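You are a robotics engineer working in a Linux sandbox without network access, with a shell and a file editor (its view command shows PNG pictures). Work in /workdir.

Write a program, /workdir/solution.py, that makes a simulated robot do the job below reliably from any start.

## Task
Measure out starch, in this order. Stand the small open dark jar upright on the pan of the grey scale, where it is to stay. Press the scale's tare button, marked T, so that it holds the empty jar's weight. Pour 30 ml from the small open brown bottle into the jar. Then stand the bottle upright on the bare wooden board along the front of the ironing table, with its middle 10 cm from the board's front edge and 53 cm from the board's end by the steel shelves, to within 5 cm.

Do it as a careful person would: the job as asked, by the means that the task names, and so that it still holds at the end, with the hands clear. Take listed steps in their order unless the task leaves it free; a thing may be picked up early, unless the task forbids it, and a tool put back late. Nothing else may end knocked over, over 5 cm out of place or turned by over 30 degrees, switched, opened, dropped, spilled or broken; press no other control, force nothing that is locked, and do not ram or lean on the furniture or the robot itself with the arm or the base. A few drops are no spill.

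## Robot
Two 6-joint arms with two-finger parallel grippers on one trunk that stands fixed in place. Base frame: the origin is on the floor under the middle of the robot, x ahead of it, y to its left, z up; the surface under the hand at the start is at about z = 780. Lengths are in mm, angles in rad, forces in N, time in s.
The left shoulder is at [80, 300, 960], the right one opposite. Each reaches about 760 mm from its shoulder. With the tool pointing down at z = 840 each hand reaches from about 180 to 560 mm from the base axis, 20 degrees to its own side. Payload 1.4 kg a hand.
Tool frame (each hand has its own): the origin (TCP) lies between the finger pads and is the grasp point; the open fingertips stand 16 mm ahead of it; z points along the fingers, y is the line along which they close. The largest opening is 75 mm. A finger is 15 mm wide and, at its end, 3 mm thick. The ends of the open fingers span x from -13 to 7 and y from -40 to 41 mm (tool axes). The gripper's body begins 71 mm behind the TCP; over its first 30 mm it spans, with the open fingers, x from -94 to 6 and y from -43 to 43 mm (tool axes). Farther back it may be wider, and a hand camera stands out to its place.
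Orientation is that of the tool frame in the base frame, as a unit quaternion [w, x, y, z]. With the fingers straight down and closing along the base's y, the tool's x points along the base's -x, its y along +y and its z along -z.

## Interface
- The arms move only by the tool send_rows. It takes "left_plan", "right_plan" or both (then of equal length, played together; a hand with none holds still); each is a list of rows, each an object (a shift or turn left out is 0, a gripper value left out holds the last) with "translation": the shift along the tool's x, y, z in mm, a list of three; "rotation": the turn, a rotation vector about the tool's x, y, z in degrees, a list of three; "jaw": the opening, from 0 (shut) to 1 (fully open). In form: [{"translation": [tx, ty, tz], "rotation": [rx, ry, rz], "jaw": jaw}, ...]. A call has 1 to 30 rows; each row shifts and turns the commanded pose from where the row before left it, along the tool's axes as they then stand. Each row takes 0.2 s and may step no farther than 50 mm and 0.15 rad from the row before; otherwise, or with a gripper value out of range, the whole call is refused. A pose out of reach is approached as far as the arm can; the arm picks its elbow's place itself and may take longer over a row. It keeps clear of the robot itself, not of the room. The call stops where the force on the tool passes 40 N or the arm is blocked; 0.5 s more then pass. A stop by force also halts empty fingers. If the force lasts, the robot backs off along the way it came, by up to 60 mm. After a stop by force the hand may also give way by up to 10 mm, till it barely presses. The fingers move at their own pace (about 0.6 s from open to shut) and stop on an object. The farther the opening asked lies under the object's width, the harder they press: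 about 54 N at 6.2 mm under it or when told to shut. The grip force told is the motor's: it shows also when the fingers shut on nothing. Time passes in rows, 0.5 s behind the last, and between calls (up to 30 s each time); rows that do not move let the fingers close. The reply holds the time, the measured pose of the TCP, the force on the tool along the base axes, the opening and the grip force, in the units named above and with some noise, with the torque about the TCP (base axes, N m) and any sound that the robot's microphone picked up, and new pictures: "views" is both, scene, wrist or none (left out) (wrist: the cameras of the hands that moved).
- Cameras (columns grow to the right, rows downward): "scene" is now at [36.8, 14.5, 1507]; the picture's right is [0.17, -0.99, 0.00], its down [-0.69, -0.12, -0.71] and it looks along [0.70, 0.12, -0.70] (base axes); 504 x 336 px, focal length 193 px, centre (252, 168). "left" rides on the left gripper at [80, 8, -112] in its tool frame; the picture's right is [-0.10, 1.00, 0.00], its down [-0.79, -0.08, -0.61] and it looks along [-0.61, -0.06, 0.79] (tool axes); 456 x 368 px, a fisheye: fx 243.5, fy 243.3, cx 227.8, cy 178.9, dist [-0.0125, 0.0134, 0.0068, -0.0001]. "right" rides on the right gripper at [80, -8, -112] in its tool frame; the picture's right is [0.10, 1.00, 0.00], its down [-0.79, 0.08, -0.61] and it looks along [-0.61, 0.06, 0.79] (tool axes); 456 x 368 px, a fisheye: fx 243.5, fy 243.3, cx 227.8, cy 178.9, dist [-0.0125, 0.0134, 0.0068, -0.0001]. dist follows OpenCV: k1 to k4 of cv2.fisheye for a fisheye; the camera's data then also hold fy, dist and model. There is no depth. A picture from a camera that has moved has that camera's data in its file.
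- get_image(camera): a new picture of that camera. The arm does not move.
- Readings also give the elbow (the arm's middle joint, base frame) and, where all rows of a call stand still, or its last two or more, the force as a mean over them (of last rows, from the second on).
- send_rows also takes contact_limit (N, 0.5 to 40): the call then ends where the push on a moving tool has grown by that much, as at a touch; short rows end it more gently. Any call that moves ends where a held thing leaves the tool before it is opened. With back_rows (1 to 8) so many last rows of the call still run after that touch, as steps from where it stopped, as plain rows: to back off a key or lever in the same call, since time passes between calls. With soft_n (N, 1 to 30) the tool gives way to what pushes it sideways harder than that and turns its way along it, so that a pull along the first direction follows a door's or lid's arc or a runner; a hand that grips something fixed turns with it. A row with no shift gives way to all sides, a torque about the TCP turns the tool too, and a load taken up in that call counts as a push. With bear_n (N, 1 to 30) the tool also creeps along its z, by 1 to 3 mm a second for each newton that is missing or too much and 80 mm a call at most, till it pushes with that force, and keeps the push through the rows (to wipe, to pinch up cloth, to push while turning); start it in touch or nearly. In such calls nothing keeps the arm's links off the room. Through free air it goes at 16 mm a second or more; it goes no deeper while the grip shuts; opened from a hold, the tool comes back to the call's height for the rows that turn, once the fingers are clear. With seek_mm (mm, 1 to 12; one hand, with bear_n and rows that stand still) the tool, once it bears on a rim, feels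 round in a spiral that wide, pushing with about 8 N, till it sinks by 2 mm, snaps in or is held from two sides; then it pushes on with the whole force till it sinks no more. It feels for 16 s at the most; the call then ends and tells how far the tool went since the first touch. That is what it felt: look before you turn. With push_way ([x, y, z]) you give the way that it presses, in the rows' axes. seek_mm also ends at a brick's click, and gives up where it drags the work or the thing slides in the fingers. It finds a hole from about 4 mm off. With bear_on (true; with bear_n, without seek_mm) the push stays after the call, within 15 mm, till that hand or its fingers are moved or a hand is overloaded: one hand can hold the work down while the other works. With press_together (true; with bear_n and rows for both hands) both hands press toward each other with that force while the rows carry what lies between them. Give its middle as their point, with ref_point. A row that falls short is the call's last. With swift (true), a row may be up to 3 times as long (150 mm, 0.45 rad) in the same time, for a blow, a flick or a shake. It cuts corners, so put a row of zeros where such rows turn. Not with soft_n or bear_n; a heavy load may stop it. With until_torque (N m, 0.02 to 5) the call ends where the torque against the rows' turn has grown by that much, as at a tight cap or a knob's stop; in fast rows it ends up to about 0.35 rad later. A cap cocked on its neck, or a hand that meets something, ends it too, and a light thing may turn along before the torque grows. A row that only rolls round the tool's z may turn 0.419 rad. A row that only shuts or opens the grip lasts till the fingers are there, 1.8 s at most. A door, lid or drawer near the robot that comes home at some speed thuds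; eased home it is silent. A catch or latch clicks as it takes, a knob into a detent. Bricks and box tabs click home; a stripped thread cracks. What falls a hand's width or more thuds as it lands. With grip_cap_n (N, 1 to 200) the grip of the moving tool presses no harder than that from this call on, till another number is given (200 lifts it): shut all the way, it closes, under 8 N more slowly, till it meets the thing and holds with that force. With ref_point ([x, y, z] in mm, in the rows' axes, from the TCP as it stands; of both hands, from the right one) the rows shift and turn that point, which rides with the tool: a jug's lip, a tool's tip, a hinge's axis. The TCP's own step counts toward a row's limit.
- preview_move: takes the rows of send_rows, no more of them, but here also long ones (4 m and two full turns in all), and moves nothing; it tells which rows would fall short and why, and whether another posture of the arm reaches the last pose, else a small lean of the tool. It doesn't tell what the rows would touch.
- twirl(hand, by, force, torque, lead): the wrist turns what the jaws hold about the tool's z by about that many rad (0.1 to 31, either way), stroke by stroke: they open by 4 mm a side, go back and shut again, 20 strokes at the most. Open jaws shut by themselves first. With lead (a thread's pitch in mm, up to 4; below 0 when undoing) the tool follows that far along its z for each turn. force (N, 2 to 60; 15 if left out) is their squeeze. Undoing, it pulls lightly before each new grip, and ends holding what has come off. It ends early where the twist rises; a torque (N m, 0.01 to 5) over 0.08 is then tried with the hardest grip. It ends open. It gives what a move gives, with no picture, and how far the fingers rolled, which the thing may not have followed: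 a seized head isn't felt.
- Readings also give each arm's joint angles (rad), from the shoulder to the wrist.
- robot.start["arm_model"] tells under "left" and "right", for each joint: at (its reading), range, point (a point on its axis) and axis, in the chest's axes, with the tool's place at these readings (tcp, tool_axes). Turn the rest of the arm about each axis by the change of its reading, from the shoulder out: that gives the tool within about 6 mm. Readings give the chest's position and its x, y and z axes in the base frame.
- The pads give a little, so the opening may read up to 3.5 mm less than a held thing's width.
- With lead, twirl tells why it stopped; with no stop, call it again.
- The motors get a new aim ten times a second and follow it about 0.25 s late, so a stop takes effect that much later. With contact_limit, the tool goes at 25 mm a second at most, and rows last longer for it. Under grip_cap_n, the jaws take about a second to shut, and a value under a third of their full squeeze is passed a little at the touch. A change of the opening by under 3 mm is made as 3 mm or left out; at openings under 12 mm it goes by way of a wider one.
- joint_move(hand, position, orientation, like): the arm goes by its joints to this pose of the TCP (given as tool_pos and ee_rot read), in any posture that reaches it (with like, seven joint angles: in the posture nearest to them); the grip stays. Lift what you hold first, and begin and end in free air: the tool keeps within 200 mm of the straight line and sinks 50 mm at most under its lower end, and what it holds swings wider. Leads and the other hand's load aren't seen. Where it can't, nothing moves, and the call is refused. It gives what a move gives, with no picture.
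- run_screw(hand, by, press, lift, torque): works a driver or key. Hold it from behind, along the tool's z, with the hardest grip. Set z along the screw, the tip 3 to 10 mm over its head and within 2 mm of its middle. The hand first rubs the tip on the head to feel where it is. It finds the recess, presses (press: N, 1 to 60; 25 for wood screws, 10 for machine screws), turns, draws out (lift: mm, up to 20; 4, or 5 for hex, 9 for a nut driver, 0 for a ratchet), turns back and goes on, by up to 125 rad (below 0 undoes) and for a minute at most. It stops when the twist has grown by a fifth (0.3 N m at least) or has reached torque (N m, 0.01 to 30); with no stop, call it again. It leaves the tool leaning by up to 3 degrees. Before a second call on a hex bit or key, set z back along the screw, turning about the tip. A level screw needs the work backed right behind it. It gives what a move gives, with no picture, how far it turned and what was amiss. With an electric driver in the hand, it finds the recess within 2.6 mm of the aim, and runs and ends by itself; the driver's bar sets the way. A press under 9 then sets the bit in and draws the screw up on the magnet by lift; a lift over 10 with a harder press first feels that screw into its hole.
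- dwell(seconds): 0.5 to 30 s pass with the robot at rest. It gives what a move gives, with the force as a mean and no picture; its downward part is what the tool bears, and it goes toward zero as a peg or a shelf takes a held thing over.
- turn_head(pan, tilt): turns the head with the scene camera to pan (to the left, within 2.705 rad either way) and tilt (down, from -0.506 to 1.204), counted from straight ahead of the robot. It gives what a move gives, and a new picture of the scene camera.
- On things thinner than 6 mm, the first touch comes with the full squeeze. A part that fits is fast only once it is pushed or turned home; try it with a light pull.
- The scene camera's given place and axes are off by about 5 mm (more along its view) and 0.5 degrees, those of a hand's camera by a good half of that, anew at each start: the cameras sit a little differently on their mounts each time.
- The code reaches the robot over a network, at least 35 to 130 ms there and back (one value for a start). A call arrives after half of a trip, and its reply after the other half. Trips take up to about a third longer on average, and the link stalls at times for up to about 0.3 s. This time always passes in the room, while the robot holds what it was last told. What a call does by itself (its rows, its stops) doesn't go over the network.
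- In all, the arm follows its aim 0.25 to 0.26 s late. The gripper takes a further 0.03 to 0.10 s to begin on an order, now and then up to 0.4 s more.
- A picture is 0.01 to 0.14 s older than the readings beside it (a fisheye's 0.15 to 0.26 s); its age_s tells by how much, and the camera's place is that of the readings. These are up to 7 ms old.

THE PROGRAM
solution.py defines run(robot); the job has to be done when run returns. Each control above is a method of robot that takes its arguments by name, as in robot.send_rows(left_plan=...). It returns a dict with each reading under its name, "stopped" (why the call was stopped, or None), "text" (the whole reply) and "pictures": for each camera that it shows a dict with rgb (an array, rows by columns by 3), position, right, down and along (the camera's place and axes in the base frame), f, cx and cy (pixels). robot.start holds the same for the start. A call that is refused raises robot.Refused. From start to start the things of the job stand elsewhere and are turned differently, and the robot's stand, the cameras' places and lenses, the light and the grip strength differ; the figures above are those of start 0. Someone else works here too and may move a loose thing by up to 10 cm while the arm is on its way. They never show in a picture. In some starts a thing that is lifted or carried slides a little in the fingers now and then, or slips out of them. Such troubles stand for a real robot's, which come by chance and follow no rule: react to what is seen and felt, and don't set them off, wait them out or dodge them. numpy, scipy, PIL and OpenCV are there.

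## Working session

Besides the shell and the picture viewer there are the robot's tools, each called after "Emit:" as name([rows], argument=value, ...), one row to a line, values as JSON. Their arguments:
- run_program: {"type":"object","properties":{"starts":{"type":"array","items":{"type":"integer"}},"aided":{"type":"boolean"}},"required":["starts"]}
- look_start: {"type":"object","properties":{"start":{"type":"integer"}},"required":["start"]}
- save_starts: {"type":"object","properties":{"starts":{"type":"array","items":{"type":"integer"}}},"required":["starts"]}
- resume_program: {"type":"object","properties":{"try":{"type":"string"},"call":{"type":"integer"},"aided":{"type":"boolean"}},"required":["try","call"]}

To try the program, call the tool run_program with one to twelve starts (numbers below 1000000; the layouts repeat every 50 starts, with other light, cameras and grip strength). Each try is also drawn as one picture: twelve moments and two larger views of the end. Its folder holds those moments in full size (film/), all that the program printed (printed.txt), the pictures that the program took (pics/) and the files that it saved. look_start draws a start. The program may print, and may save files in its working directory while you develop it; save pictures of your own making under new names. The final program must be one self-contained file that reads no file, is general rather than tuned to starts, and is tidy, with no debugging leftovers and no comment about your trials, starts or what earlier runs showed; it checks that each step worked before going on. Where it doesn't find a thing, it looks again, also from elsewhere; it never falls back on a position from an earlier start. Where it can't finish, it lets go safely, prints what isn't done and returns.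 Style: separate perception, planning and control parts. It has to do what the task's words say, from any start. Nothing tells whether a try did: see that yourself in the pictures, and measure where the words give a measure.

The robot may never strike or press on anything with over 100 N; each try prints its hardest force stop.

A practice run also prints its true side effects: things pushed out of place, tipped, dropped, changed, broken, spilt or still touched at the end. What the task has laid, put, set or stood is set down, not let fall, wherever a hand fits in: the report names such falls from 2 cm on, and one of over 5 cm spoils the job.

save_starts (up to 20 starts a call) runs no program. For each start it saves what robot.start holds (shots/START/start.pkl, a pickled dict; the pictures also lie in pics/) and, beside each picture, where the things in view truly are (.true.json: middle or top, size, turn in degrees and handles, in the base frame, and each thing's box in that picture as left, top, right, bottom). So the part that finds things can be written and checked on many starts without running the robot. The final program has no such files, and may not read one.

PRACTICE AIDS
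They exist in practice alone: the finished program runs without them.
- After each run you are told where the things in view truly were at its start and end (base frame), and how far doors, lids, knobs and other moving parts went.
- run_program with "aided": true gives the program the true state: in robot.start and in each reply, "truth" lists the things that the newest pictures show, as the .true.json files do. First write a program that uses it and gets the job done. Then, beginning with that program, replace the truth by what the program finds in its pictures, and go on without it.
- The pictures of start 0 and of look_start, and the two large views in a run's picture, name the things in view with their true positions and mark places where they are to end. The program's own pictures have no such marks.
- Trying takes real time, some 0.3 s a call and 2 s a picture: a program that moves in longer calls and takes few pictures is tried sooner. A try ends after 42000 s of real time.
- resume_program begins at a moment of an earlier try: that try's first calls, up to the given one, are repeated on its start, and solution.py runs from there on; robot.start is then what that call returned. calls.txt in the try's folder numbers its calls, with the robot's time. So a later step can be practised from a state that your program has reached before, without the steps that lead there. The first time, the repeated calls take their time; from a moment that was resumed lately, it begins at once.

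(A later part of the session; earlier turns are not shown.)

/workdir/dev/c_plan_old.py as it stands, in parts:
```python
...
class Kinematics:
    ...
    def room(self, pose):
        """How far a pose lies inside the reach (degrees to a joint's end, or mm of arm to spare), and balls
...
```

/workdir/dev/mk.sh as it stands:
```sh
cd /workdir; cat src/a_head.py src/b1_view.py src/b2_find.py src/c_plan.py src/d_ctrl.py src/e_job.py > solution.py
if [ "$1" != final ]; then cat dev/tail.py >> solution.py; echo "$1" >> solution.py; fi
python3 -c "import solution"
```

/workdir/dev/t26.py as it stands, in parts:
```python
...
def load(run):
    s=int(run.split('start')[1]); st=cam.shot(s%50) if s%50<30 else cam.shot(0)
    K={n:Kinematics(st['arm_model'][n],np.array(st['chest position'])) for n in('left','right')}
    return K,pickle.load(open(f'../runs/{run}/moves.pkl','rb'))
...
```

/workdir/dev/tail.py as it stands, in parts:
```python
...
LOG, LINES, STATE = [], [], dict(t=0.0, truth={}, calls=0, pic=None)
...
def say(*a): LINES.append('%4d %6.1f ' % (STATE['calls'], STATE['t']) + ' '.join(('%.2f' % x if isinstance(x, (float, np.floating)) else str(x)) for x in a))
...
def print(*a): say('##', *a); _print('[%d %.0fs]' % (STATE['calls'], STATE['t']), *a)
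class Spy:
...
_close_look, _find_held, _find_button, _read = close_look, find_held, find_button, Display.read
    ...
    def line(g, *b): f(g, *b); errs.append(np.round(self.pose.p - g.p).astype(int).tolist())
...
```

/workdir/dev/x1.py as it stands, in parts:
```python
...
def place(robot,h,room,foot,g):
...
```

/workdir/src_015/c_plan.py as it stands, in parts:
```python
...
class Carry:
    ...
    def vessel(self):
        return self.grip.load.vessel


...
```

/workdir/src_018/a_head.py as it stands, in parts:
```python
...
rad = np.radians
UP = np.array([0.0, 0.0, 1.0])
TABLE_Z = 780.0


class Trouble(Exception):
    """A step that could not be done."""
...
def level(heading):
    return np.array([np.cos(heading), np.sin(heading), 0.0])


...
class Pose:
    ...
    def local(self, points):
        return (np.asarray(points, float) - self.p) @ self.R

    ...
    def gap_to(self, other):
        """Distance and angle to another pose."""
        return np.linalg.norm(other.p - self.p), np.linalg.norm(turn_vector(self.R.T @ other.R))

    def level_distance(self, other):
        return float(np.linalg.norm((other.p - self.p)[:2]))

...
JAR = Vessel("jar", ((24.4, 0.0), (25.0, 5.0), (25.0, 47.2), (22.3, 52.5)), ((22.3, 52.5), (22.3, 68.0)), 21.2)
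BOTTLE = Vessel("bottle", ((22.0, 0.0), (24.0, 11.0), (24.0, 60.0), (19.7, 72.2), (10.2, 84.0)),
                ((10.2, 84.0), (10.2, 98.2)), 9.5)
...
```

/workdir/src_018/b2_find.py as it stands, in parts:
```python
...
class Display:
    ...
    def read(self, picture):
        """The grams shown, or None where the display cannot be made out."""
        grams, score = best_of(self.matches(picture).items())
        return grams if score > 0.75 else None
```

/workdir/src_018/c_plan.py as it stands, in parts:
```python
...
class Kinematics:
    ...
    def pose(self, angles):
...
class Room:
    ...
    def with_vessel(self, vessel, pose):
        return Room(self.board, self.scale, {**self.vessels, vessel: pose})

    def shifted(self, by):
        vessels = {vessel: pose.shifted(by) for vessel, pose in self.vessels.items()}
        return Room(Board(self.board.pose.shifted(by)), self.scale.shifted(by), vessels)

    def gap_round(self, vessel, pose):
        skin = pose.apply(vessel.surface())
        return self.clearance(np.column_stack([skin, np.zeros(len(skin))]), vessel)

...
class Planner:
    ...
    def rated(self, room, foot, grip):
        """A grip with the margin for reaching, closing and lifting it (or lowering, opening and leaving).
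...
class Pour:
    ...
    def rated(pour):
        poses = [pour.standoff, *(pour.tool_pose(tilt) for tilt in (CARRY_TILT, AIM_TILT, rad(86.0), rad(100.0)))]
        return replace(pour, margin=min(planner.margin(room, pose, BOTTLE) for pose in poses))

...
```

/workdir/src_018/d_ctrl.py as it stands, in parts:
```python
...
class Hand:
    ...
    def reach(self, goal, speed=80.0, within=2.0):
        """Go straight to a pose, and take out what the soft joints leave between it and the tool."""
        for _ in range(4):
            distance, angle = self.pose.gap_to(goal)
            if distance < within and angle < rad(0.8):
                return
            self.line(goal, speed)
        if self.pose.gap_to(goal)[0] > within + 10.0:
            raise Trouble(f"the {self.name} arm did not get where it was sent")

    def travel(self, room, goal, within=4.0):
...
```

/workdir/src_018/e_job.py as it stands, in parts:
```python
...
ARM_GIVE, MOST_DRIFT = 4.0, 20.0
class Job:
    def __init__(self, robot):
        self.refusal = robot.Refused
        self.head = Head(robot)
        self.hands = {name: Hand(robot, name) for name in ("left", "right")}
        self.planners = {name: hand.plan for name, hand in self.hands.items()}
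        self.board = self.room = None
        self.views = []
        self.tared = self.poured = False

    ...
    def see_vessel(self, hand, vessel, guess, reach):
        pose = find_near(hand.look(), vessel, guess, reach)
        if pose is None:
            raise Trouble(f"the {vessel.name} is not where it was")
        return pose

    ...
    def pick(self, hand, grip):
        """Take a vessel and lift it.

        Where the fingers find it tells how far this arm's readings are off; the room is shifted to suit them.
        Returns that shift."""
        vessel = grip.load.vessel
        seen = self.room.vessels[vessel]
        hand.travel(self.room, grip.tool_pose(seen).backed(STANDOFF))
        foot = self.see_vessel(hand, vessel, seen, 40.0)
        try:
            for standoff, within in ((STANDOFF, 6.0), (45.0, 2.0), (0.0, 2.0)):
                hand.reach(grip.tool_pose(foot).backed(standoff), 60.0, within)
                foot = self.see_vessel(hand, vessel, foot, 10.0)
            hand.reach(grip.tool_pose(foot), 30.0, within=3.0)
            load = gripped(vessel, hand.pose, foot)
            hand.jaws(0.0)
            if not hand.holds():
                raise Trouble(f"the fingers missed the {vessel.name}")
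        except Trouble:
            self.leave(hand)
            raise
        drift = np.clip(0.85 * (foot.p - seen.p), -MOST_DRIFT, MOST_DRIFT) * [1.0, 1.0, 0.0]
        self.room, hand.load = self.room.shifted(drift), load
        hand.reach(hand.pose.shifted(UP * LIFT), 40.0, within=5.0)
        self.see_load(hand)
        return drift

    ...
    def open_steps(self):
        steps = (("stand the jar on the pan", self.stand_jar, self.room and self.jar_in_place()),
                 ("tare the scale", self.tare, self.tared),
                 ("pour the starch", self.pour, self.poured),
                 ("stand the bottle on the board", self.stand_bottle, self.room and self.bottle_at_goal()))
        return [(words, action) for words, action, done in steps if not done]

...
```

```bash
cd /workdir && cat >> dev/tail.py <<'EOF'
FAKE_MOVE = FAKE_SLIP = False
_survey = Job.survey
def survey(self):
    _survey(self)
    steps = self.open_steps()
    if not FAKE_MOVE or not steps: return
    rng = STATE.setdefault('rng', np.random.default_rng(int(abs(self.room.scale.p[0]) * 1000)))
    key = steps[0][0]; n = STATE[key] = STATE.get(key, 0) + 1
    V = {'stand the jar on the pan': JAR, 'pour the starch': BOTTLE}.get(key)
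    if V and n % 2 == 1 and n < 6:
        for _ in range(50):
            by = level(rng.uniform(0, 6.28)) * rng.uniform(25, 100); p = self.room.vessels[V].shifted(by)
            if 30 < self.board.pose.local(p.p)[0] < 255 and self.room.gap_round(V, p.shifted(UP * 50)) > 15:
                self.room = self.room.with_vessel(V, p); say('## fake move', V.name, by); break
Job.survey = survey
_see_load = Job.see_load
def see_load(self, hand):
    _see_load(self, hand)
    key = 'slip' + hand.load.vessel.name; n = STATE[key] = STATE.get(key, 0) + 1
    if FAKE_SLIP and (hand.load.vessel.name, n) in FAKE_SLIP:
        say('## fake slip', hand.load.vessel.name)
        if hand.load.vessel is BOTTLE: hand.line(hand.pose.shifted(-UP * 20), 40.)
        hand.robot.send_rows(**{hand.name + '_plan': [{'jaw': 0.8}, {}, {}, {}, {'translation': (UP * 25 @ hand.pose.R).tolist()}, {'translation': (UP * 20 @ hand.pose.R).tolist()}, {}]})
        hand._read(hand.robot.send_rows(**{hand.name + '_plan': [{'jaw': 0.0}, {}, {}]}))
Job.see_load = see_load
EOF
sh dev/mk.sh "FAKE_MOVE=True"
```

```text
(no output)
```

Emit:
run_program(starts=[103,106,115,119,123,125], aided=true)

```text
start 103: the program ran to its end; ended at 277 s after 153 calls; force stops 0; side effects: none; picture: runs/019_start103/film.png
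truly, at the start (base frame, mm): small dark jar middle [402.0, 119.0, 814.0], turned -92.0 degrees; laundry scale pan top [651.0, -194.0, 892.0], turned -93.0 degrees; laundry scale tare button middle [486.0, -245.0, 845.0], slid to -0.0 (shut 0.0, open 2.0); brown starch bottle middle [485.0, 160.0, 829.0], turned -100.0 degrees; bare front board top [410.0, -30.0, 780.0], turned -90.0 degrees; iron rest middle [610.0, 301.0, 793.0], turned -90.0 degrees; laundry scale middle [626.0, -192.0, 996.0], turned -93.0 degrees; small jar's cap middle [640.0, 111.0, 787.0], turned -90.0 degrees; starch bottle's cap middle [660.0, 11.0, 787.0], turned -90.0 degrees
truly, at the end (base frame, mm): small dark jar middle [624.0, -212.0, 925.0], turned -159.0 degrees; laundry scale pan top [651.0, -194.0, 892.0], turned -93.0 degrees; laundry scale tare button middle [486.0, -245.0, 845.0], slid to -0.0 (shut 0.0, open 2.0); brown starch bottle middle [379.0, 72.0, 829.0], turned -102.0 degrees; bare front board top [410.0, -30.0, 780.0], turned -90.0 degrees; iron rest middle [610.0, 301.0, 793.0], turned -90.0 degrees
truly, parts that move: laundry scale tare button slides from 0 (shut) to 2 (open) mm: -0 at the start, -0 to 2 on the way, -0 at the end
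[9 28s] Trouble: the jar is not where it was.
[139 240s] The scale shows 30 g of starch.
[153 277s] Done.

start 106: the program ran to its end; ended at 324 s after 178 calls; force stops 0; side effects: none; picture: runs/019_start106/film.png
truly, at the start (base frame, mm): small dark jar middle [522.0, 77.0, 814.0], turned 162.0 degrees; laundry scale pan top [641.0, -156.0, 893.0], turned -95.0 degrees; brown starch bottle middle [493.0, 256.0, 829.0], turned 155.0 degrees; bare front board top [410.0, 20.0, 780.0], turned -90.0 degrees; iron rest middle [610.0, 383.0, 793.0], turned -90.0 degrees; small jar's cap middle [640.0, 193.0, 787.0], turned -90.0 degrees; laundry scale middle [617.0, -153.0, 997.0], turned -95.0 degrees; starch bottle's cap middle [660.0, 93.0, 787.0], turned -90.0 degrees
truly, at the end (base frame, mm): small dark jar middle [623.0, -172.0, 926.0], turned 147.0 degrees; laundry scale pan top [641.0, -155.0, 893.0], turned -95.0 degrees; laundry scale tare button middle [475.0, -202.0, 845.0], slid to -0.0 (shut 0.0, open 2.0); brown starch bottle middle [379.0, 111.0, 829.0], turned 133.0 degrees; bare front board top [410.0, 20.0, 780.0], turned -90.0 degrees; iron rest middle [610.0, 383.0, 793.0], turned -90.0 degrees
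truly, parts that move: laundry scale tare button slides from 0 (shut) to 2 (open) mm: -0 at the start, -0 to 2 on the way, -0 at the end
[10 29s] Trouble: the jar is not where it was.
[69 142s] Trouble: the bottle is not where it was.
[103 206s] Trouble: the bottle is not where it was.
[163 287s] The scale shows 30 g of starch.
[178 324s] Done.

start 115: the program ran to its end; ended at 324 s after 173 calls; force stops 0; side effects: none; picture: runs/019_start115/film.png
truly, at the start (base frame, mm): small dark jar middle [412.0, 66.0, 814.0], turned 122.0 degrees; laundry scale pan top [641.0, -206.0, 893.0], turned -95.0 degrees; laundry scale tare button middle [475.0, -252.0, 845.0], slid to -0.0 (shut 0.0, open 2.0); brown starch bottle middle [507.0, 136.0, 829.0], turned -170.0 degrees; bare front board top [410.0, -30.0, 780.0], turned -90.0 degrees; iron rest middle [610.0, 328.0, 793.0], turned -90.0 degrees; laundry scale middle [617.0, -203.0, 997.0], turned -95.0 degrees; small jar's cap middle [640.0, 138.0, 787.0], turned -90.0 degrees; starch bottle's cap middle [660.0, 38.0, 787.0], turned -90.0 degrees
truly, at the end (base frame, mm): small dark jar middle [627.0, -201.0, 926.0], turned 57.0 degrees; laundry scale pan top [641.0, -205.0, 893.0], turned -95.0 degrees; laundry scale tare button middle [475.0, -252.0, 845.0], slid to -0.0 (shut 0.0, open 2.0); brown starch bottle middle [381.0, 72.0, 829.0], turned 142.0 degrees; bare front board top [410.0, -30.0, 780.0], turned -90.0 degrees; iron rest middle [610.0, 328.0, 793.0], turned -90.0 degrees
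truly, parts that move: laundry scale tare button slides from 0 (shut) to 2 (open) mm: -0 at the start, -0 to 2 on the way, -0 at the end
[8 24s] Trouble: the jar is not where it was.
[66 142s] Trouble: the right arm did not get where it was sent.
[99 208s] Trouble: the bottle is not where it was.
[158 287s] The scale shows 30 g of starch.
[173 324s] Done.

start 119: the program ran to its end; ended at 368 s after 188 calls; force stops 0; side effects: none; picture: runs/019_start119/film.png
truly, at the start (base frame, mm): small dark jar middle [540.0, 183.0, 814.0], turned 99.0 degrees; laundry scale pan top [691.0, -156.0, 893.0], turned -95.0 degrees; laundry scale tare button middle [525.0, -202.0, 845.0], slid to -0.0 (shut 0.0, open 2.0); brown starch bottle middle [523.0, 108.0, 829.0], turned 60.0 degrees; bare front board top [460.0, 20.0, 780.0], turned -90.0 degrees; small jar's cap middle [690.0, 279.0, 787.0], turned -90.0 degrees; laundry scale middle [667.0, -153.0, 997.0], turned -95.0 degrees; iron rest middle [660.0, 469.0, 793.0], turned -90.0 degrees; starch bottle's cap middle [710.0, 179.0, 787.0], turned -90.0 degrees
truly, at the end (base frame, mm): small dark jar middle [632.0, -203.0, 924.0], turned 24.0 degrees; laundry scale pan top [691.0, -155.0, 893.0], turned -95.0 degrees; laundry scale tare button middle [525.0, -202.0, 845.0], slid to -0.0 (shut 0.0, open 2.0); brown starch bottle middle [416.0, 132.0, 829.0], turned 39.0 degrees; bare front board top [460.0, 20.0, 780.0], turned -90.0 degrees; iron rest middle [660.0, 469.0, 793.0], turned -90.0 degrees
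truly, parts that move: laundry scale tare button slides from 0 (shut) to 2 (open) mm: -0 at the start, -0 to 2 on the way, -0 at the end
[10 30s] Trouble: the jar is not where it was.
[39 101s] Trouble: the jar is not where it was.
[174 330s] The scale shows 30 g of starch.
[188 368s] Done.

start 123: the program ran to its end; ended at 343 s after 196 calls; force stops 0; side effects: none; picture: runs/019_start123/film.png
truly, at the start (base frame, mm): small dark jar middle [498.0, 249.0, 814.0], turned 94.0 degrees; laundry scale pan top [641.0, -156.0, 893.0], turned -95.0 degrees; laundry scale tare button middle [475.0, -202.0, 845.0], slid to -0.0 (shut 0.0, open 2.0); brown starch bottle middle [368.0, 218.0, 829.0], turned -67.0 degrees; bare front board top [410.0, 20.0, 780.0], turned -90.0 degrees; small jar's cap middle [640.0, 340.0, 787.0], turned -90.0 degrees; laundry scale middle [617.0, -153.0, 997.0], turned -95.0 degrees; starch bottle's cap middle [660.0, 240.0, 787.0], turned -90.0 degrees; iron rest middle [610.0, 530.0, 793.0], turned -90.0 degrees
truly, at the end (base frame, mm): small dark jar middle [610.0, -173.0, 925.0], turned -34.0 degrees; laundry scale pan top [641.0, -155.0, 893.0], turned -95.0 degrees; laundry scale tare button middle [475.0, -202.0, 845.0], slid to -0.0 (shut 0.0, open 2.0); brown starch bottle middle [390.0, 119.0, 829.0], turned -75.0 degrees; bare front board top [410.0, 20.0, 780.0], turned -90.0 degrees; iron rest middle [610.0, 530.0, 793.0], turned -90.0 degrees; small jar's cap middle [640.0, 340.0, 787.0], turned -90.0 degrees
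truly, parts that move: laundry scale tare button slides from 0 (shut) to 2 (open) mm: -0 at the start, -0 to 2 on the way, -0 at the end
[89 162s] Trouble: the bottle is not where it was.
[117 220s] Trouble: the bottle is not where it was.
[181 307s] The scale shows 30 g of starch.
[196 343s] Done.

start 125: the program ran to its end; ended at 404 s after 227 calls; force stops 1, the hardest at 40 N; side effects: none; picture: runs/019_start125/film.png
truly, at the start (base frame, mm): small dark jar middle [466.0, 60.0, 814.0], turned -19.0 degrees; laundry scale pan top [591.0, -156.0, 893.0], turned -95.0 degrees; laundry scale tare button middle [425.0, -202.0, 845.0], slid to -0.0 (shut 0.0, open 2.0); brown starch bottle middle [310.0, 228.0, 829.0], turned 127.0 degrees; bare front board top [360.0, 20.0, 780.0], turned -90.0 degrees; iron rest middle [560.0, 361.0, 793.0], turned -90.0 degrees; laundry scale middle [567.0, -153.0, 997.0], turned -95.0 degrees; small jar's cap middle [590.0, 171.0, 787.0], turned -90.0 degrees; starch bottle's cap middle [610.0, 71.0, 787.0], turned -90.0 degrees; iron's heat dial middle [601.0, -695.0, 838.0], turned to 0.0 degrees (shut 0.0, open 270.0); green scarf middle [804.0, -130.0, 834.0], its own corners [[723.0, 50.0, 819.0], [696.0, -315.0, 809.0], [713.0, -302.0, 817.0], [728.0, 46.0, 825.0]], 22% lying open; iron middle [611.0, -684.0, 840.0], turned 50.0 degrees; maroon wrap middle [810.0, -131.0, 851.0], its own corners [[725.0, 50.0, 832.0], [720.0, -309.0, 832.0], [716.0, -308.0, 834.0], [733.0, 47.0, 844.0]], 23% lying open
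truly, at the end (base frame, mm): small dark jar middle [580.0, -140.0, 926.0], turned -9.0 degrees; laundry scale pan top [591.0, -155.0, 892.0], turned -95.0 degrees; laundry scale tare button middle [425.0, -201.0, 845.0], slid to -0.0 (shut 0.0, open 2.0); brown starch bottle middle [327.0, 117.0, 829.0], turned 103.0 degrees; bare front board top [360.0, 20.0, 780.0], turned -90.0 degrees; iron rest middle [560.0, 361.0, 793.0], turned -90.0 degrees; laundry scale middle [567.0, -153.0, 996.0], turned -95.0 degrees
truly, parts that move: laundry scale tare button slides from 0 (shut) to 2 (open) mm: -0 at the start, -0 to 2 on the way, -0 at the end; iron's heat dial turns from 0 (shut) to 270 (open) degrees: 0 at the start, 0 to 0 on the way, 0 at the end
[23 47s] Trouble: the right arm was stopped: stopped in row 5 (right hand): the force on the tool passed its limit at 40 N (the readings are from after the stop); the commanded pose is now the measured one.
[56 115s] Trouble: the jar is not where it was.
[189 325s] The scale shows 30 g of starch.
[227 404s] Done.
```

```bash
cd /workdir && awk '$1<=34' runs/019_start125/log.txt | grep -v "find " | cut -c1-170; echo; awk '$1>=50 && $1<=72' runs/019_start115/log.txt | grep -v "find " | cut -c1-190; grep -h "fake" runs/019_*/log.txt | cut -c15-60 | tr '\n' ';'
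```

```text
   4   10.3 survey
   6   14.4   truth #0 (array([466.,  60., 814.]), 0) (array([310., 228., 829.]), 0) goal [322.6 122.3 780. ]
   6   14.4 ## fake move jar [-44.5  38.1   0. ]
   6   14.4 stand_jar
   6   14.4 pick right m17
   8   27.8     reach r [359.  107.9 896.9] []
   9   27.8   look #1 jar 0.69 mid [467.9  84.  822. ] d [ 51.1 -20.2   8.2] lean [-1.3 -6.4] (array([466.,  60., 814.]), 0)
  10   30.4     reach r [407.6  74.9 903.1] [[-1, 1, -1]]
  11   30.4   look #2 jar 0.72 mid [474.   83.5 827.1] d [ 6.4 -1.   5. ] lean [-1.8 -5.5] (array([466.,  60., 814.]), 0)
  12   32.9     reach r [444.9  79.3 869.5] [[0, 0, 0]]
  13   32.9   look #3 jar 0.70 mid [471.   80.2 826. ] d [-2.7 -3.2 -1.1] lean [-2.4 -5.7] (array([466.,  60., 814.]), 0)
  17   38.2     reach r [470.7  79.4 833.9] [[-9, -2, 10], [-7, -3, 7], [-6, -4, 6], [-6, -4, 5]]
  18   38.2   look #4 jar 0.69 mid [470.4  77.2 822.3] d [-0.2 -2.8 -3.6] lean [-3.1 -5.9] (array([466.,  60., 814.]), 0)
  21   43.1     r 5  [464.1  75.4 841.2] F [-0.8  2.9  4.5] gap 75.00 stopped in row 5 (right hand): the force on the tool passed its limit at 40 N (the readings are from
  21   43.1     reach r [470.   76.4 830.2] [[-3, 2, 9], [-2, 2, 7]]
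  23   47.2 ## Trouble: the right arm was stopped: stopped in row 5 (right hand): the force on the tool passed its limit at 40 N (the readings are from after the stop); t
  25   54.8     reach r [ 280. -440. 1030.] []
  25   54.8 survey
  27   58.9   truth #5 (array([466.,  60., 814.]), 0) (array([310., 228., 829.]), 0) goal [322.6 122.3 780. ]
  27   58.9 stand_jar
  27   58.9 pick left m12
  29   67.3     reach l [470.  130.4 894.8] [[1, -1, -1]]
  30   67.3   look #6 jar 0.75 mid [464.8  48.4 811.1] d [  3.4 -20.4  -2.9] lean [-1.1 -1.8] (array([466.,  60., 814.]), 0)
  31   69.3     reach l [471.2 106.3 893.9] [[-1, -1, 0]]
  32   69.3   look #7 jar 0.76 mid [465.   49.3 812.5] d [0.1 0.5 1.4] lean [-0.9 -1.1] (array([466.,  60., 814.]), 0)
  34   72.3     reach l [468.2  77.1 855.6] [[2, 0, 1], [-1, 0, -2]]

  51  105.9   display 0 0.95 0.91 0 []
  54  112.8     reach r [ 280. -440. 1030.] []
  54  112.8 survey
  55  114.1   truth #13 (array([ 627., -201.,  926.]), 3) (array([507., 136., 829.]), 0) goal [363.4  73.3 780. ]
  55  114.1 ## fake move bottle [-42.8 -15.7   0. ]
  55  114.1 pour
  56  117.3 pick right m9
  59  127.7     reach r [402.1 136.8 897.9] []
  60  127.7   look #14 bottle 0.59 mid [505.  155.5 830.1] d [45.7 33.3  1. ] lean [0.9 0.7] (array([507., 136., 829.]), 0)
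  60  127.7     rivals [(0.59, 0), (0.59, 0), (0.59, 0)] True
  64  138.9     reach r [449.6 171.4 899.5] [[-17, -29, -4], [-18, -34, -20], [-14, -29, 13], [-18, -36, -28]]
  66  141.8     r 11  [415.1 138.8 900.6] F [ 0.4 -0.6 -1.4] gap 74.60  right hand out of reach, approached as far as the arm can: row 5 (row 5: the arm can't take that pose from this postur
  66  141.8 ## Trouble: the right arm did not get where it was sent.
  70  153.6     reach r [ 280. -440. 1030.] [[-1, -1, -1]]
  70  153.6 survey
  71  154.9   truth #15 (array([ 627., -201.,  926.]), 3) (array([507., 136., 829.]), 0) goal [363.4  73.3 780. ]
  71  154.9 pour
  71  154.9 pick left m17
  72  161.5     reach l [457.5 151.6 910.3] []
 fake move jar [ 72.7 -59.5   0. ]; fake move bottle [-43.8 -16.4   0. ]; fake move jar [-20.6  90.4   0. ]; fake move bottle [-43.8 -35.9   0. ]; fake move bottle [ 48.6 -24.    0. ]; fake move jar [-25.5 -75.2   0. ]; fake move bottle [-42.8 -15.7   0. ]; fake move bottle [-34.1  93.3   0. ]; fake move jar [-80.  -17.8   0. ]; fake move jar [-36.7  25.5   0. ]; fake move bottle [ 33.3 -39.7   0. ]; fake move jar [ 11.2 -35.4   0. ]; fake move bottle [ 76.1 -21.3   0. ]; fake move bottle [78.5  9.8  0. ]; fake move jar [-44.5  38.1   0. ]; fake move jar [-28.9 -55.8   0. ]; fake move bottle [-27.8  43.7   0. ];
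```

```bash
cd /workdir && python3 - <<'EOF'
import glob,numpy as np
R=[[],[],[],[]]; first=[]
import re
for f in glob.glob('runs/01[578]_*/log.txt'):
    p=False
    for l in open(f):
        if ' reach ' in l:
            e=eval('['+l.split('] [',1)[1])
            for i,x in enumerate(e): R[i].append(np.linalg.norm(x))
        if ' pick ' in l: p=True
        if ' look ' in l and p: p=False; first.append(np.hypot(*[float(x) for x in re.findall(r'-?\d+\.?\d*',l.split(' d ')[1])[:2]]))
for r in R: print(len(r),np.round(np.percentile(r,[50,90,99,100]),1))
print('first look level offset',len(first),np.round(np.percentile(first,[50,90,97,100]),1))
EOF
```

```text
1076 [ 2.4  5.4  9.2 11.2]
407 [ 1.4  3.6  6.6 10.5]
88 [2.2 3.5 4.4 5.4]
42 [1.6 4.1 6.1 6.6]
first look level offset 123 [11.6 20.8 24.  33. ]
```

```bash
cd /workdir && python3 - <<'EOF'
def sub(path, old, new):
    s=open(path).read(); assert s.count(old)==1,(path,old,s.count(old)); open(path,'w').write(s.replace(old,new))
J='src/e_job.py'; C='src/c_plan.py'; D='src/d_ctrl.py'
sub(D,'''        for _ in range(4):
            distance, angle = self.pose.gap_to(goal)
            if distance < within and angle < rad(0.8):
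                return
            self.line(goal, speed)
        if self.pose.gap_to(goal)[0] > within + 10.0:
            raise Trouble(f"the {self.name} arm did not get where it was sent")
''','''        for most_left in (28.0, 16.0, 9.0, 9.0):
            distance, angle = self.pose.gap_to(goal)
            if distance < within and angle < rad(0.8):
                return
            self.line(goal, speed)
            if self.pose.gap_to(goal)[0] > max(most_left, within):
                raise Trouble(f"the {self.name} arm did not get where it was sent")
''')
sub(J,'''    def see_load(self, hand):''','''    def check_unmoved(self, hand, grip, found):
        """A hand finds a vessel a little off by its arm's own error, or because it has been moved meanwhile.

        Where a move would matter, the head has to look again and see it at the same place."""
        vessel = grip.load.vessel
        seen = self.room.vessels[vessel]
        if self.doubted is None or self.doubted.level_distance(seen) > 12.0:
            moved = seen.shifted((found.p - seen.p) * LEVEL)
            if moved.level_distance(seen) > 1.5 * MOST_DRIFT or hand.plan.rated(self.room, moved, grip).margin < 0.0:
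                self.doubted = seen
                raise Trouble(f"the {vessel.name} may have been moved")

    def see_load(self, hand):''')
sub(J,'''        foot = self.see_vessel(hand, vessel, seen, 40.0)
''','''        foot = self.see_vessel(hand, vessel, seen, 40.0)
        self.check_unmoved(hand, grip, foot)
''')
sub(J,'* [1.0, 1.0, 0.0]','* LEVEL')
sub(J,'self.board = self.room = None','self.board = self.room = self.doubted = None')
sub('src/a_head.py','UP = np.array([0.0, 0.0, 1.0])\n','UP = np.array([0.0, 0.0, 1.0])\nLEVEL = np.array([1.0, 1.0, 0.0])\n')
EOF
sh dev/mk.sh "FAKE_MOVE=True; FAKE_SLIP=[('jar',1),('bottle',1)]"
```

```text
(no output)
```

Emit:
run_program(starts=[115,125,121,102], aided=true)

```text
start 115: the program ran to its end; ended at 433 s after 217 calls; force stops 0; side effects: none; picture: runs/020_start115/film.png
truly, at the start (base frame, mm): small dark jar middle [412.0, 66.0, 814.0], turned 122.0 degrees; laundry scale pan top [641.0, -206.0, 893.0], turned -95.0 degrees; laundry scale tare button middle [475.0, -252.0, 845.0], slid to -0.0 (shut 0.0, open 2.0); brown starch bottle middle [507.0, 136.0, 829.0], turned -170.0 degrees; bare front board top [410.0, -30.0, 780.0], turned -90.0 degrees; iron rest middle [610.0, 328.0, 793.0], turned -90.0 degrees; laundry scale middle [617.0, -203.0, 997.0], turned -95.0 degrees; small jar's cap middle [640.0, 138.0, 787.0], turned -90.0 degrees; starch bottle's cap middle [660.0, 38.0, 787.0], turned -90.0 degrees
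truly, at the end (base frame, mm): small dark jar middle [633.0, -199.0, 926.0], turned 59.0 degrees; laundry scale pan top [641.0, -205.0, 893.0], turned -95.0 degrees; laundry scale tare button middle [475.0, -252.0, 845.0], slid to -0.0 (shut 0.0, open 2.0); brown starch bottle middle [385.0, 68.0, 829.0], turned 124.0 degrees; bare front board top [410.0, -30.0, 780.0], turned -90.0 degrees; iron rest middle [610.0, 328.0, 793.0], turned -90.0 degrees
truly, parts that move: laundry scale tare button slides from 0 (shut) to 2 (open) mm: -0 at the start, -0 to 2 on the way, -0 at the end
[9 27s] Trouble: the jar may have been moved.
[28 64s] Trouble: the jar has left the fingers.
[36 84s] Trouble: the jar is not where it was.
[93 189s] Trouble: the bottle is not where it was.
[115 233s] Trouble: the bottle has left the fingers.
[124 257s] Trouble: the bottle may have been moved.
[134 287s] Trouble: the bottle may have been moved.
[144 316s] Trouble: the bottle is not where it was.
[203 397s] The scale shows 30 g of starch.
[217 433s] Done.

start 125: the program ran to its end; ended at 526 s after 269 calls; force stops 0; side effects: none; picture: runs/020_start125/film.png
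truly, at the start (base frame, mm): small dark jar middle [466.0, 60.0, 814.0], turned -19.0 degrees; laundry scale pan top [591.0, -156.0, 893.0], turned -95.0 degrees; laundry scale tare button middle [425.0, -202.0, 845.0], slid to -0.0 (shut 0.0, open 2.0); brown starch bottle middle [310.0, 228.0, 829.0], turned 127.0 degrees; bare front board top [360.0, 20.0, 780.0], turned -90.0 degrees; iron rest middle [560.0, 361.0, 793.0], turned -90.0 degrees; laundry scale middle [567.0, -153.0, 997.0], turned -95.0 degrees; small jar's cap middle [590.0, 171.0, 787.0], turned -90.0 degrees; starch bottle's cap middle [610.0, 71.0, 787.0], turned -90.0 degrees; iron's heat dial middle [601.0, -695.0, 838.0], turned to 0.0 degrees (shut 0.0, open 270.0); green scarf middle [804.0, -130.0, 834.0], its own corners [[723.0, 50.0, 819.0], [696.0, -315.0, 809.0], [713.0, -302.0, 817.0], [728.0, 46.0, 825.0]], 22% lying open; iron middle [611.0, -684.0, 840.0], turned 50.0 degrees; maroon wrap middle [810.0, -131.0, 851.0], its own corners [[725.0, 50.0, 832.0], [720.0, -309.0, 832.0], [716.0, -308.0, 834.0], [733.0, 47.0, 844.0]], 23% lying open
truly, at the end (base frame, mm): small dark jar middle [573.0, -144.0, 926.0], turned -62.0 degrees; laundry scale pan top [591.0, -155.0, 893.0], turned -95.0 degrees; laundry scale tare button middle [425.0, -202.0, 845.0], slid to -0.0 (shut 0.0, open 2.0); brown starch bottle middle [323.0, 117.0, 829.0], turned 112.0 degrees; bare front board top [360.0, 20.0, 780.0], turned -90.0 degrees; iron rest middle [560.0, 361.0, 793.0], turned -90.0 degrees; laundry scale middle [567.0, -153.0, 997.0], turned -95.0 degrees
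truly, parts that move: laundry scale tare button slides from 0 (shut) to 2 (open) mm: -0 at the start, -0 to 2 on the way, -0 at the end; iron's heat dial turns from 0 (shut) to 270 (open) degrees: 0 at the start, 0 to 0 on the way, 0 at the end
[27 53s] Trouble: the jar has left the fingers.
[34 74s] Trouble: the jar may have been moved.
[40 93s] Trouble: the jar may have been moved.
[46 116s] Trouble: the jar may have been moved.
[53 138s] Trouble: the jar may have been moved.
[61 160s] Trouble: the jar may have been moved.
[138 306s] Trouble: the bottle may have been moved.
[160 346s] Trouble: the bottle has left the fingers.
[166 363s] Trouble: the bottle is not where it was.
[230 446s] The scale shows 30 g of starch.
[269 526s] Done.

start 121: the program ran to its end; ended at 377 s after 193 calls; force stops 0; side effects: none; picture: runs/020_start121/film.png
truly, at the start (base frame, mm): small dark jar middle [417.0, -51.0, 814.0], turned 162.0 degrees; laundry scale pan top [641.0, -206.0, 893.0], turned -95.0 degrees; laundry scale tare button middle [475.0, -252.0, 845.0], slid to -0.0 (shut 0.0, open 2.0); brown starch bottle middle [316.0, 214.0, 829.0], turned 38.0 degrees; bare front board top [410.0, -30.0, 780.0], turned -90.0 degrees; iron rest middle [610.0, 356.0, 793.0], turned -90.0 degrees; laundry scale middle [617.0, -203.0, 997.0], turned -95.0 degrees; small jar's cap middle [640.0, 166.0, 787.0], turned -90.0 degrees; starch bottle's cap middle [660.0, 66.0, 787.0], turned -90.0 degrees
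truly, at the end (base frame, mm): small dark jar middle [606.0, -240.0, 925.0], turned 149.0 degrees; laundry scale pan top [641.0, -205.0, 893.0], turned -95.0 degrees; laundry scale tare button middle [475.0, -252.0, 845.0], slid to -0.0 (shut 0.0, open 2.0); brown starch bottle middle [367.0, 74.0, 829.0], turned 17.0 degrees; bare front board top [410.0, -30.0, 780.0], turned -90.0 degrees; iron rest middle [610.0, 356.0, 793.0], turned -90.0 degrees
truly, parts that move: laundry scale tare button slides from 0 (shut) to 2 (open) mm: -0 at the start, -0 to 2 on the way, -0 at the end
[8 26s] Trouble: the jar is not where it was.
[28 64s] Trouble: the jar has left the fingers.
[34 82s] Trouble: the jar is not where it was.
[87 189s] Trouble: the bottle is not where it was.
[106 228s] Trouble: the bottle has left the fingers.
[115 252s] Trouble: the bottle is not where it was.
[179 339s] The scale shows 30 g of starch.
[193 377s] Done.

start 102: the program ran to its end; ended at 435 s after 218 calls; force stops 0; side effects: none; picture: runs/020_start102/film.png
truly, at the start (base frame, mm): small dark jar middle [409.0, -5.0, 814.0], turned 73.0 degrees; laundry scale pan top [641.0, -156.0, 893.0], turned -95.0 degrees; laundry scale tare button middle [475.0, -202.0, 845.0], slid to -0.0 (shut 0.0, open 2.0); brown starch bottle middle [465.0, 348.0, 829.0], turned -100.0 degrees; bare front board top [410.0, 20.0, 780.0], turned -90.0 degrees; iron rest middle [610.0, 419.0, 793.0], turned -90.0 degrees; small jar's cap middle [640.0, 229.0, 787.0], turned -90.0 degrees; laundry scale middle [617.0, -153.0, 997.0], turned -95.0 degrees; starch bottle's cap middle [660.0, 129.0, 787.0], turned -90.0 degrees
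truly, at the end (base frame, mm): small dark jar middle [617.0, -178.0, 926.0], turned 77.0 degrees; laundry scale pan top [641.0, -155.0, 893.0], turned -95.0 degrees; laundry scale tare button middle [475.0, -202.0, 845.0], slid to -0.0 (shut 0.0, open 2.0); brown starch bottle middle [378.0, 116.0, 829.0], turned -143.0 degrees; bare front board top [410.0, 20.0, 780.0], turned -90.0 degrees; iron rest middle [610.0, 419.0, 793.0], turned -90.0 degrees
truly, parts that move: laundry scale tare button slides from 0 (shut) to 2 (open) mm: -0 at the start, -0 to 0.1 on the way, -0 at the end
[8 26s] Trouble: the jar may have been moved.
[28 65s] Trouble: the jar has left the fingers.
[35 84s] Trouble: the jar is not where it was.
[90 191s] Trouble: the bottle is not where it was.
[112 241s] Trouble: the bottle has left the fingers.
[118 258s] Trouble: the bottle may have been moved.
[147 320s] Trouble: the bottle is not where it was.
[199 395s] The scale shows 30 g of starch.
[218 435s] Done.
```

```bash
cd /workdir; ls; ls src dev runs | head -150; wc -l src/*
```

```text
dev
pics
runs
shots
solution.py
src
src_015
src_018
start0
tools_show.py
v
dev:
a_head_old.py
base0.py
c_plan_old.py
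cam.py
chk.py
common.py
d_ctrl_old.py
disp.py
false0.pkl
false1.pkl
fits.pkl
j.txt
j0.txt
j1.txt
kin.py
kin2.py
lm.py
mk.sh
mk2.sh
model0.py
mont.py
ov.py
pv.py
t1.py
t10.py
t11.py
t12.py
t13.py
t14.py
t15.py
t16.py
t17.py
t18.py
t19.py
t2.py
t20.py
t21.py
t22.py
t23.py
t24.py
t25.py
t26.py
t27.py
t28.py
t29.py
t3.py
t30.py
t4.py
t5.py
t6.py
t7.py
t8.py
t9.py
tail.py
x1.py
x2.py
x3.py
x4.py
x5.py
zoom.py

runs:
003_start0
004_start0
005_start0
005_start13
005_start17
005_start9
006_start0
007_start0
008_start51
008_start52
008_start53
008_start54
008_start56
008_start58
008_start60
008_start62
008_start72
008_start73
008_start75
008_start78
009_start0
010_start0
011_start1
011_start13
011_start14
011_start4
012_start1
012_start13
012_start21
012_start25
013_start2
013_start21
013_start3
013_start5
014_start2
015_start10
015_start11
015_start12
015_start15
015_start16
015_start17
015_start18
015_start19
015_start6
015_start7
015_start8
015_start9
016_start12
016_start19
016_start25
017_start20
017_start22
017_start23
017_start24
017_start26
017_start27
017_start28
017_start29
017_start50
017_start55
017_start57
017_start59
018_start104
018_start121
018_start127
018_start61
018_start63
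018_start64
018_start66
018_start69
018_start71
018_start74
018_start75
018_start77
019_start103
019_start106
019_start115
019_start119
019_start123
019_start125
020_start102
020_start115
020_start121
020_start125

src:
a_head.py
  172 src/a_head.py
  197 src/b1_view.py
  182 src/b2_find.py
  451 src/c_plan.py
  143 src/d_ctrl.py
  324 src/e_job.py
 1469 total
```

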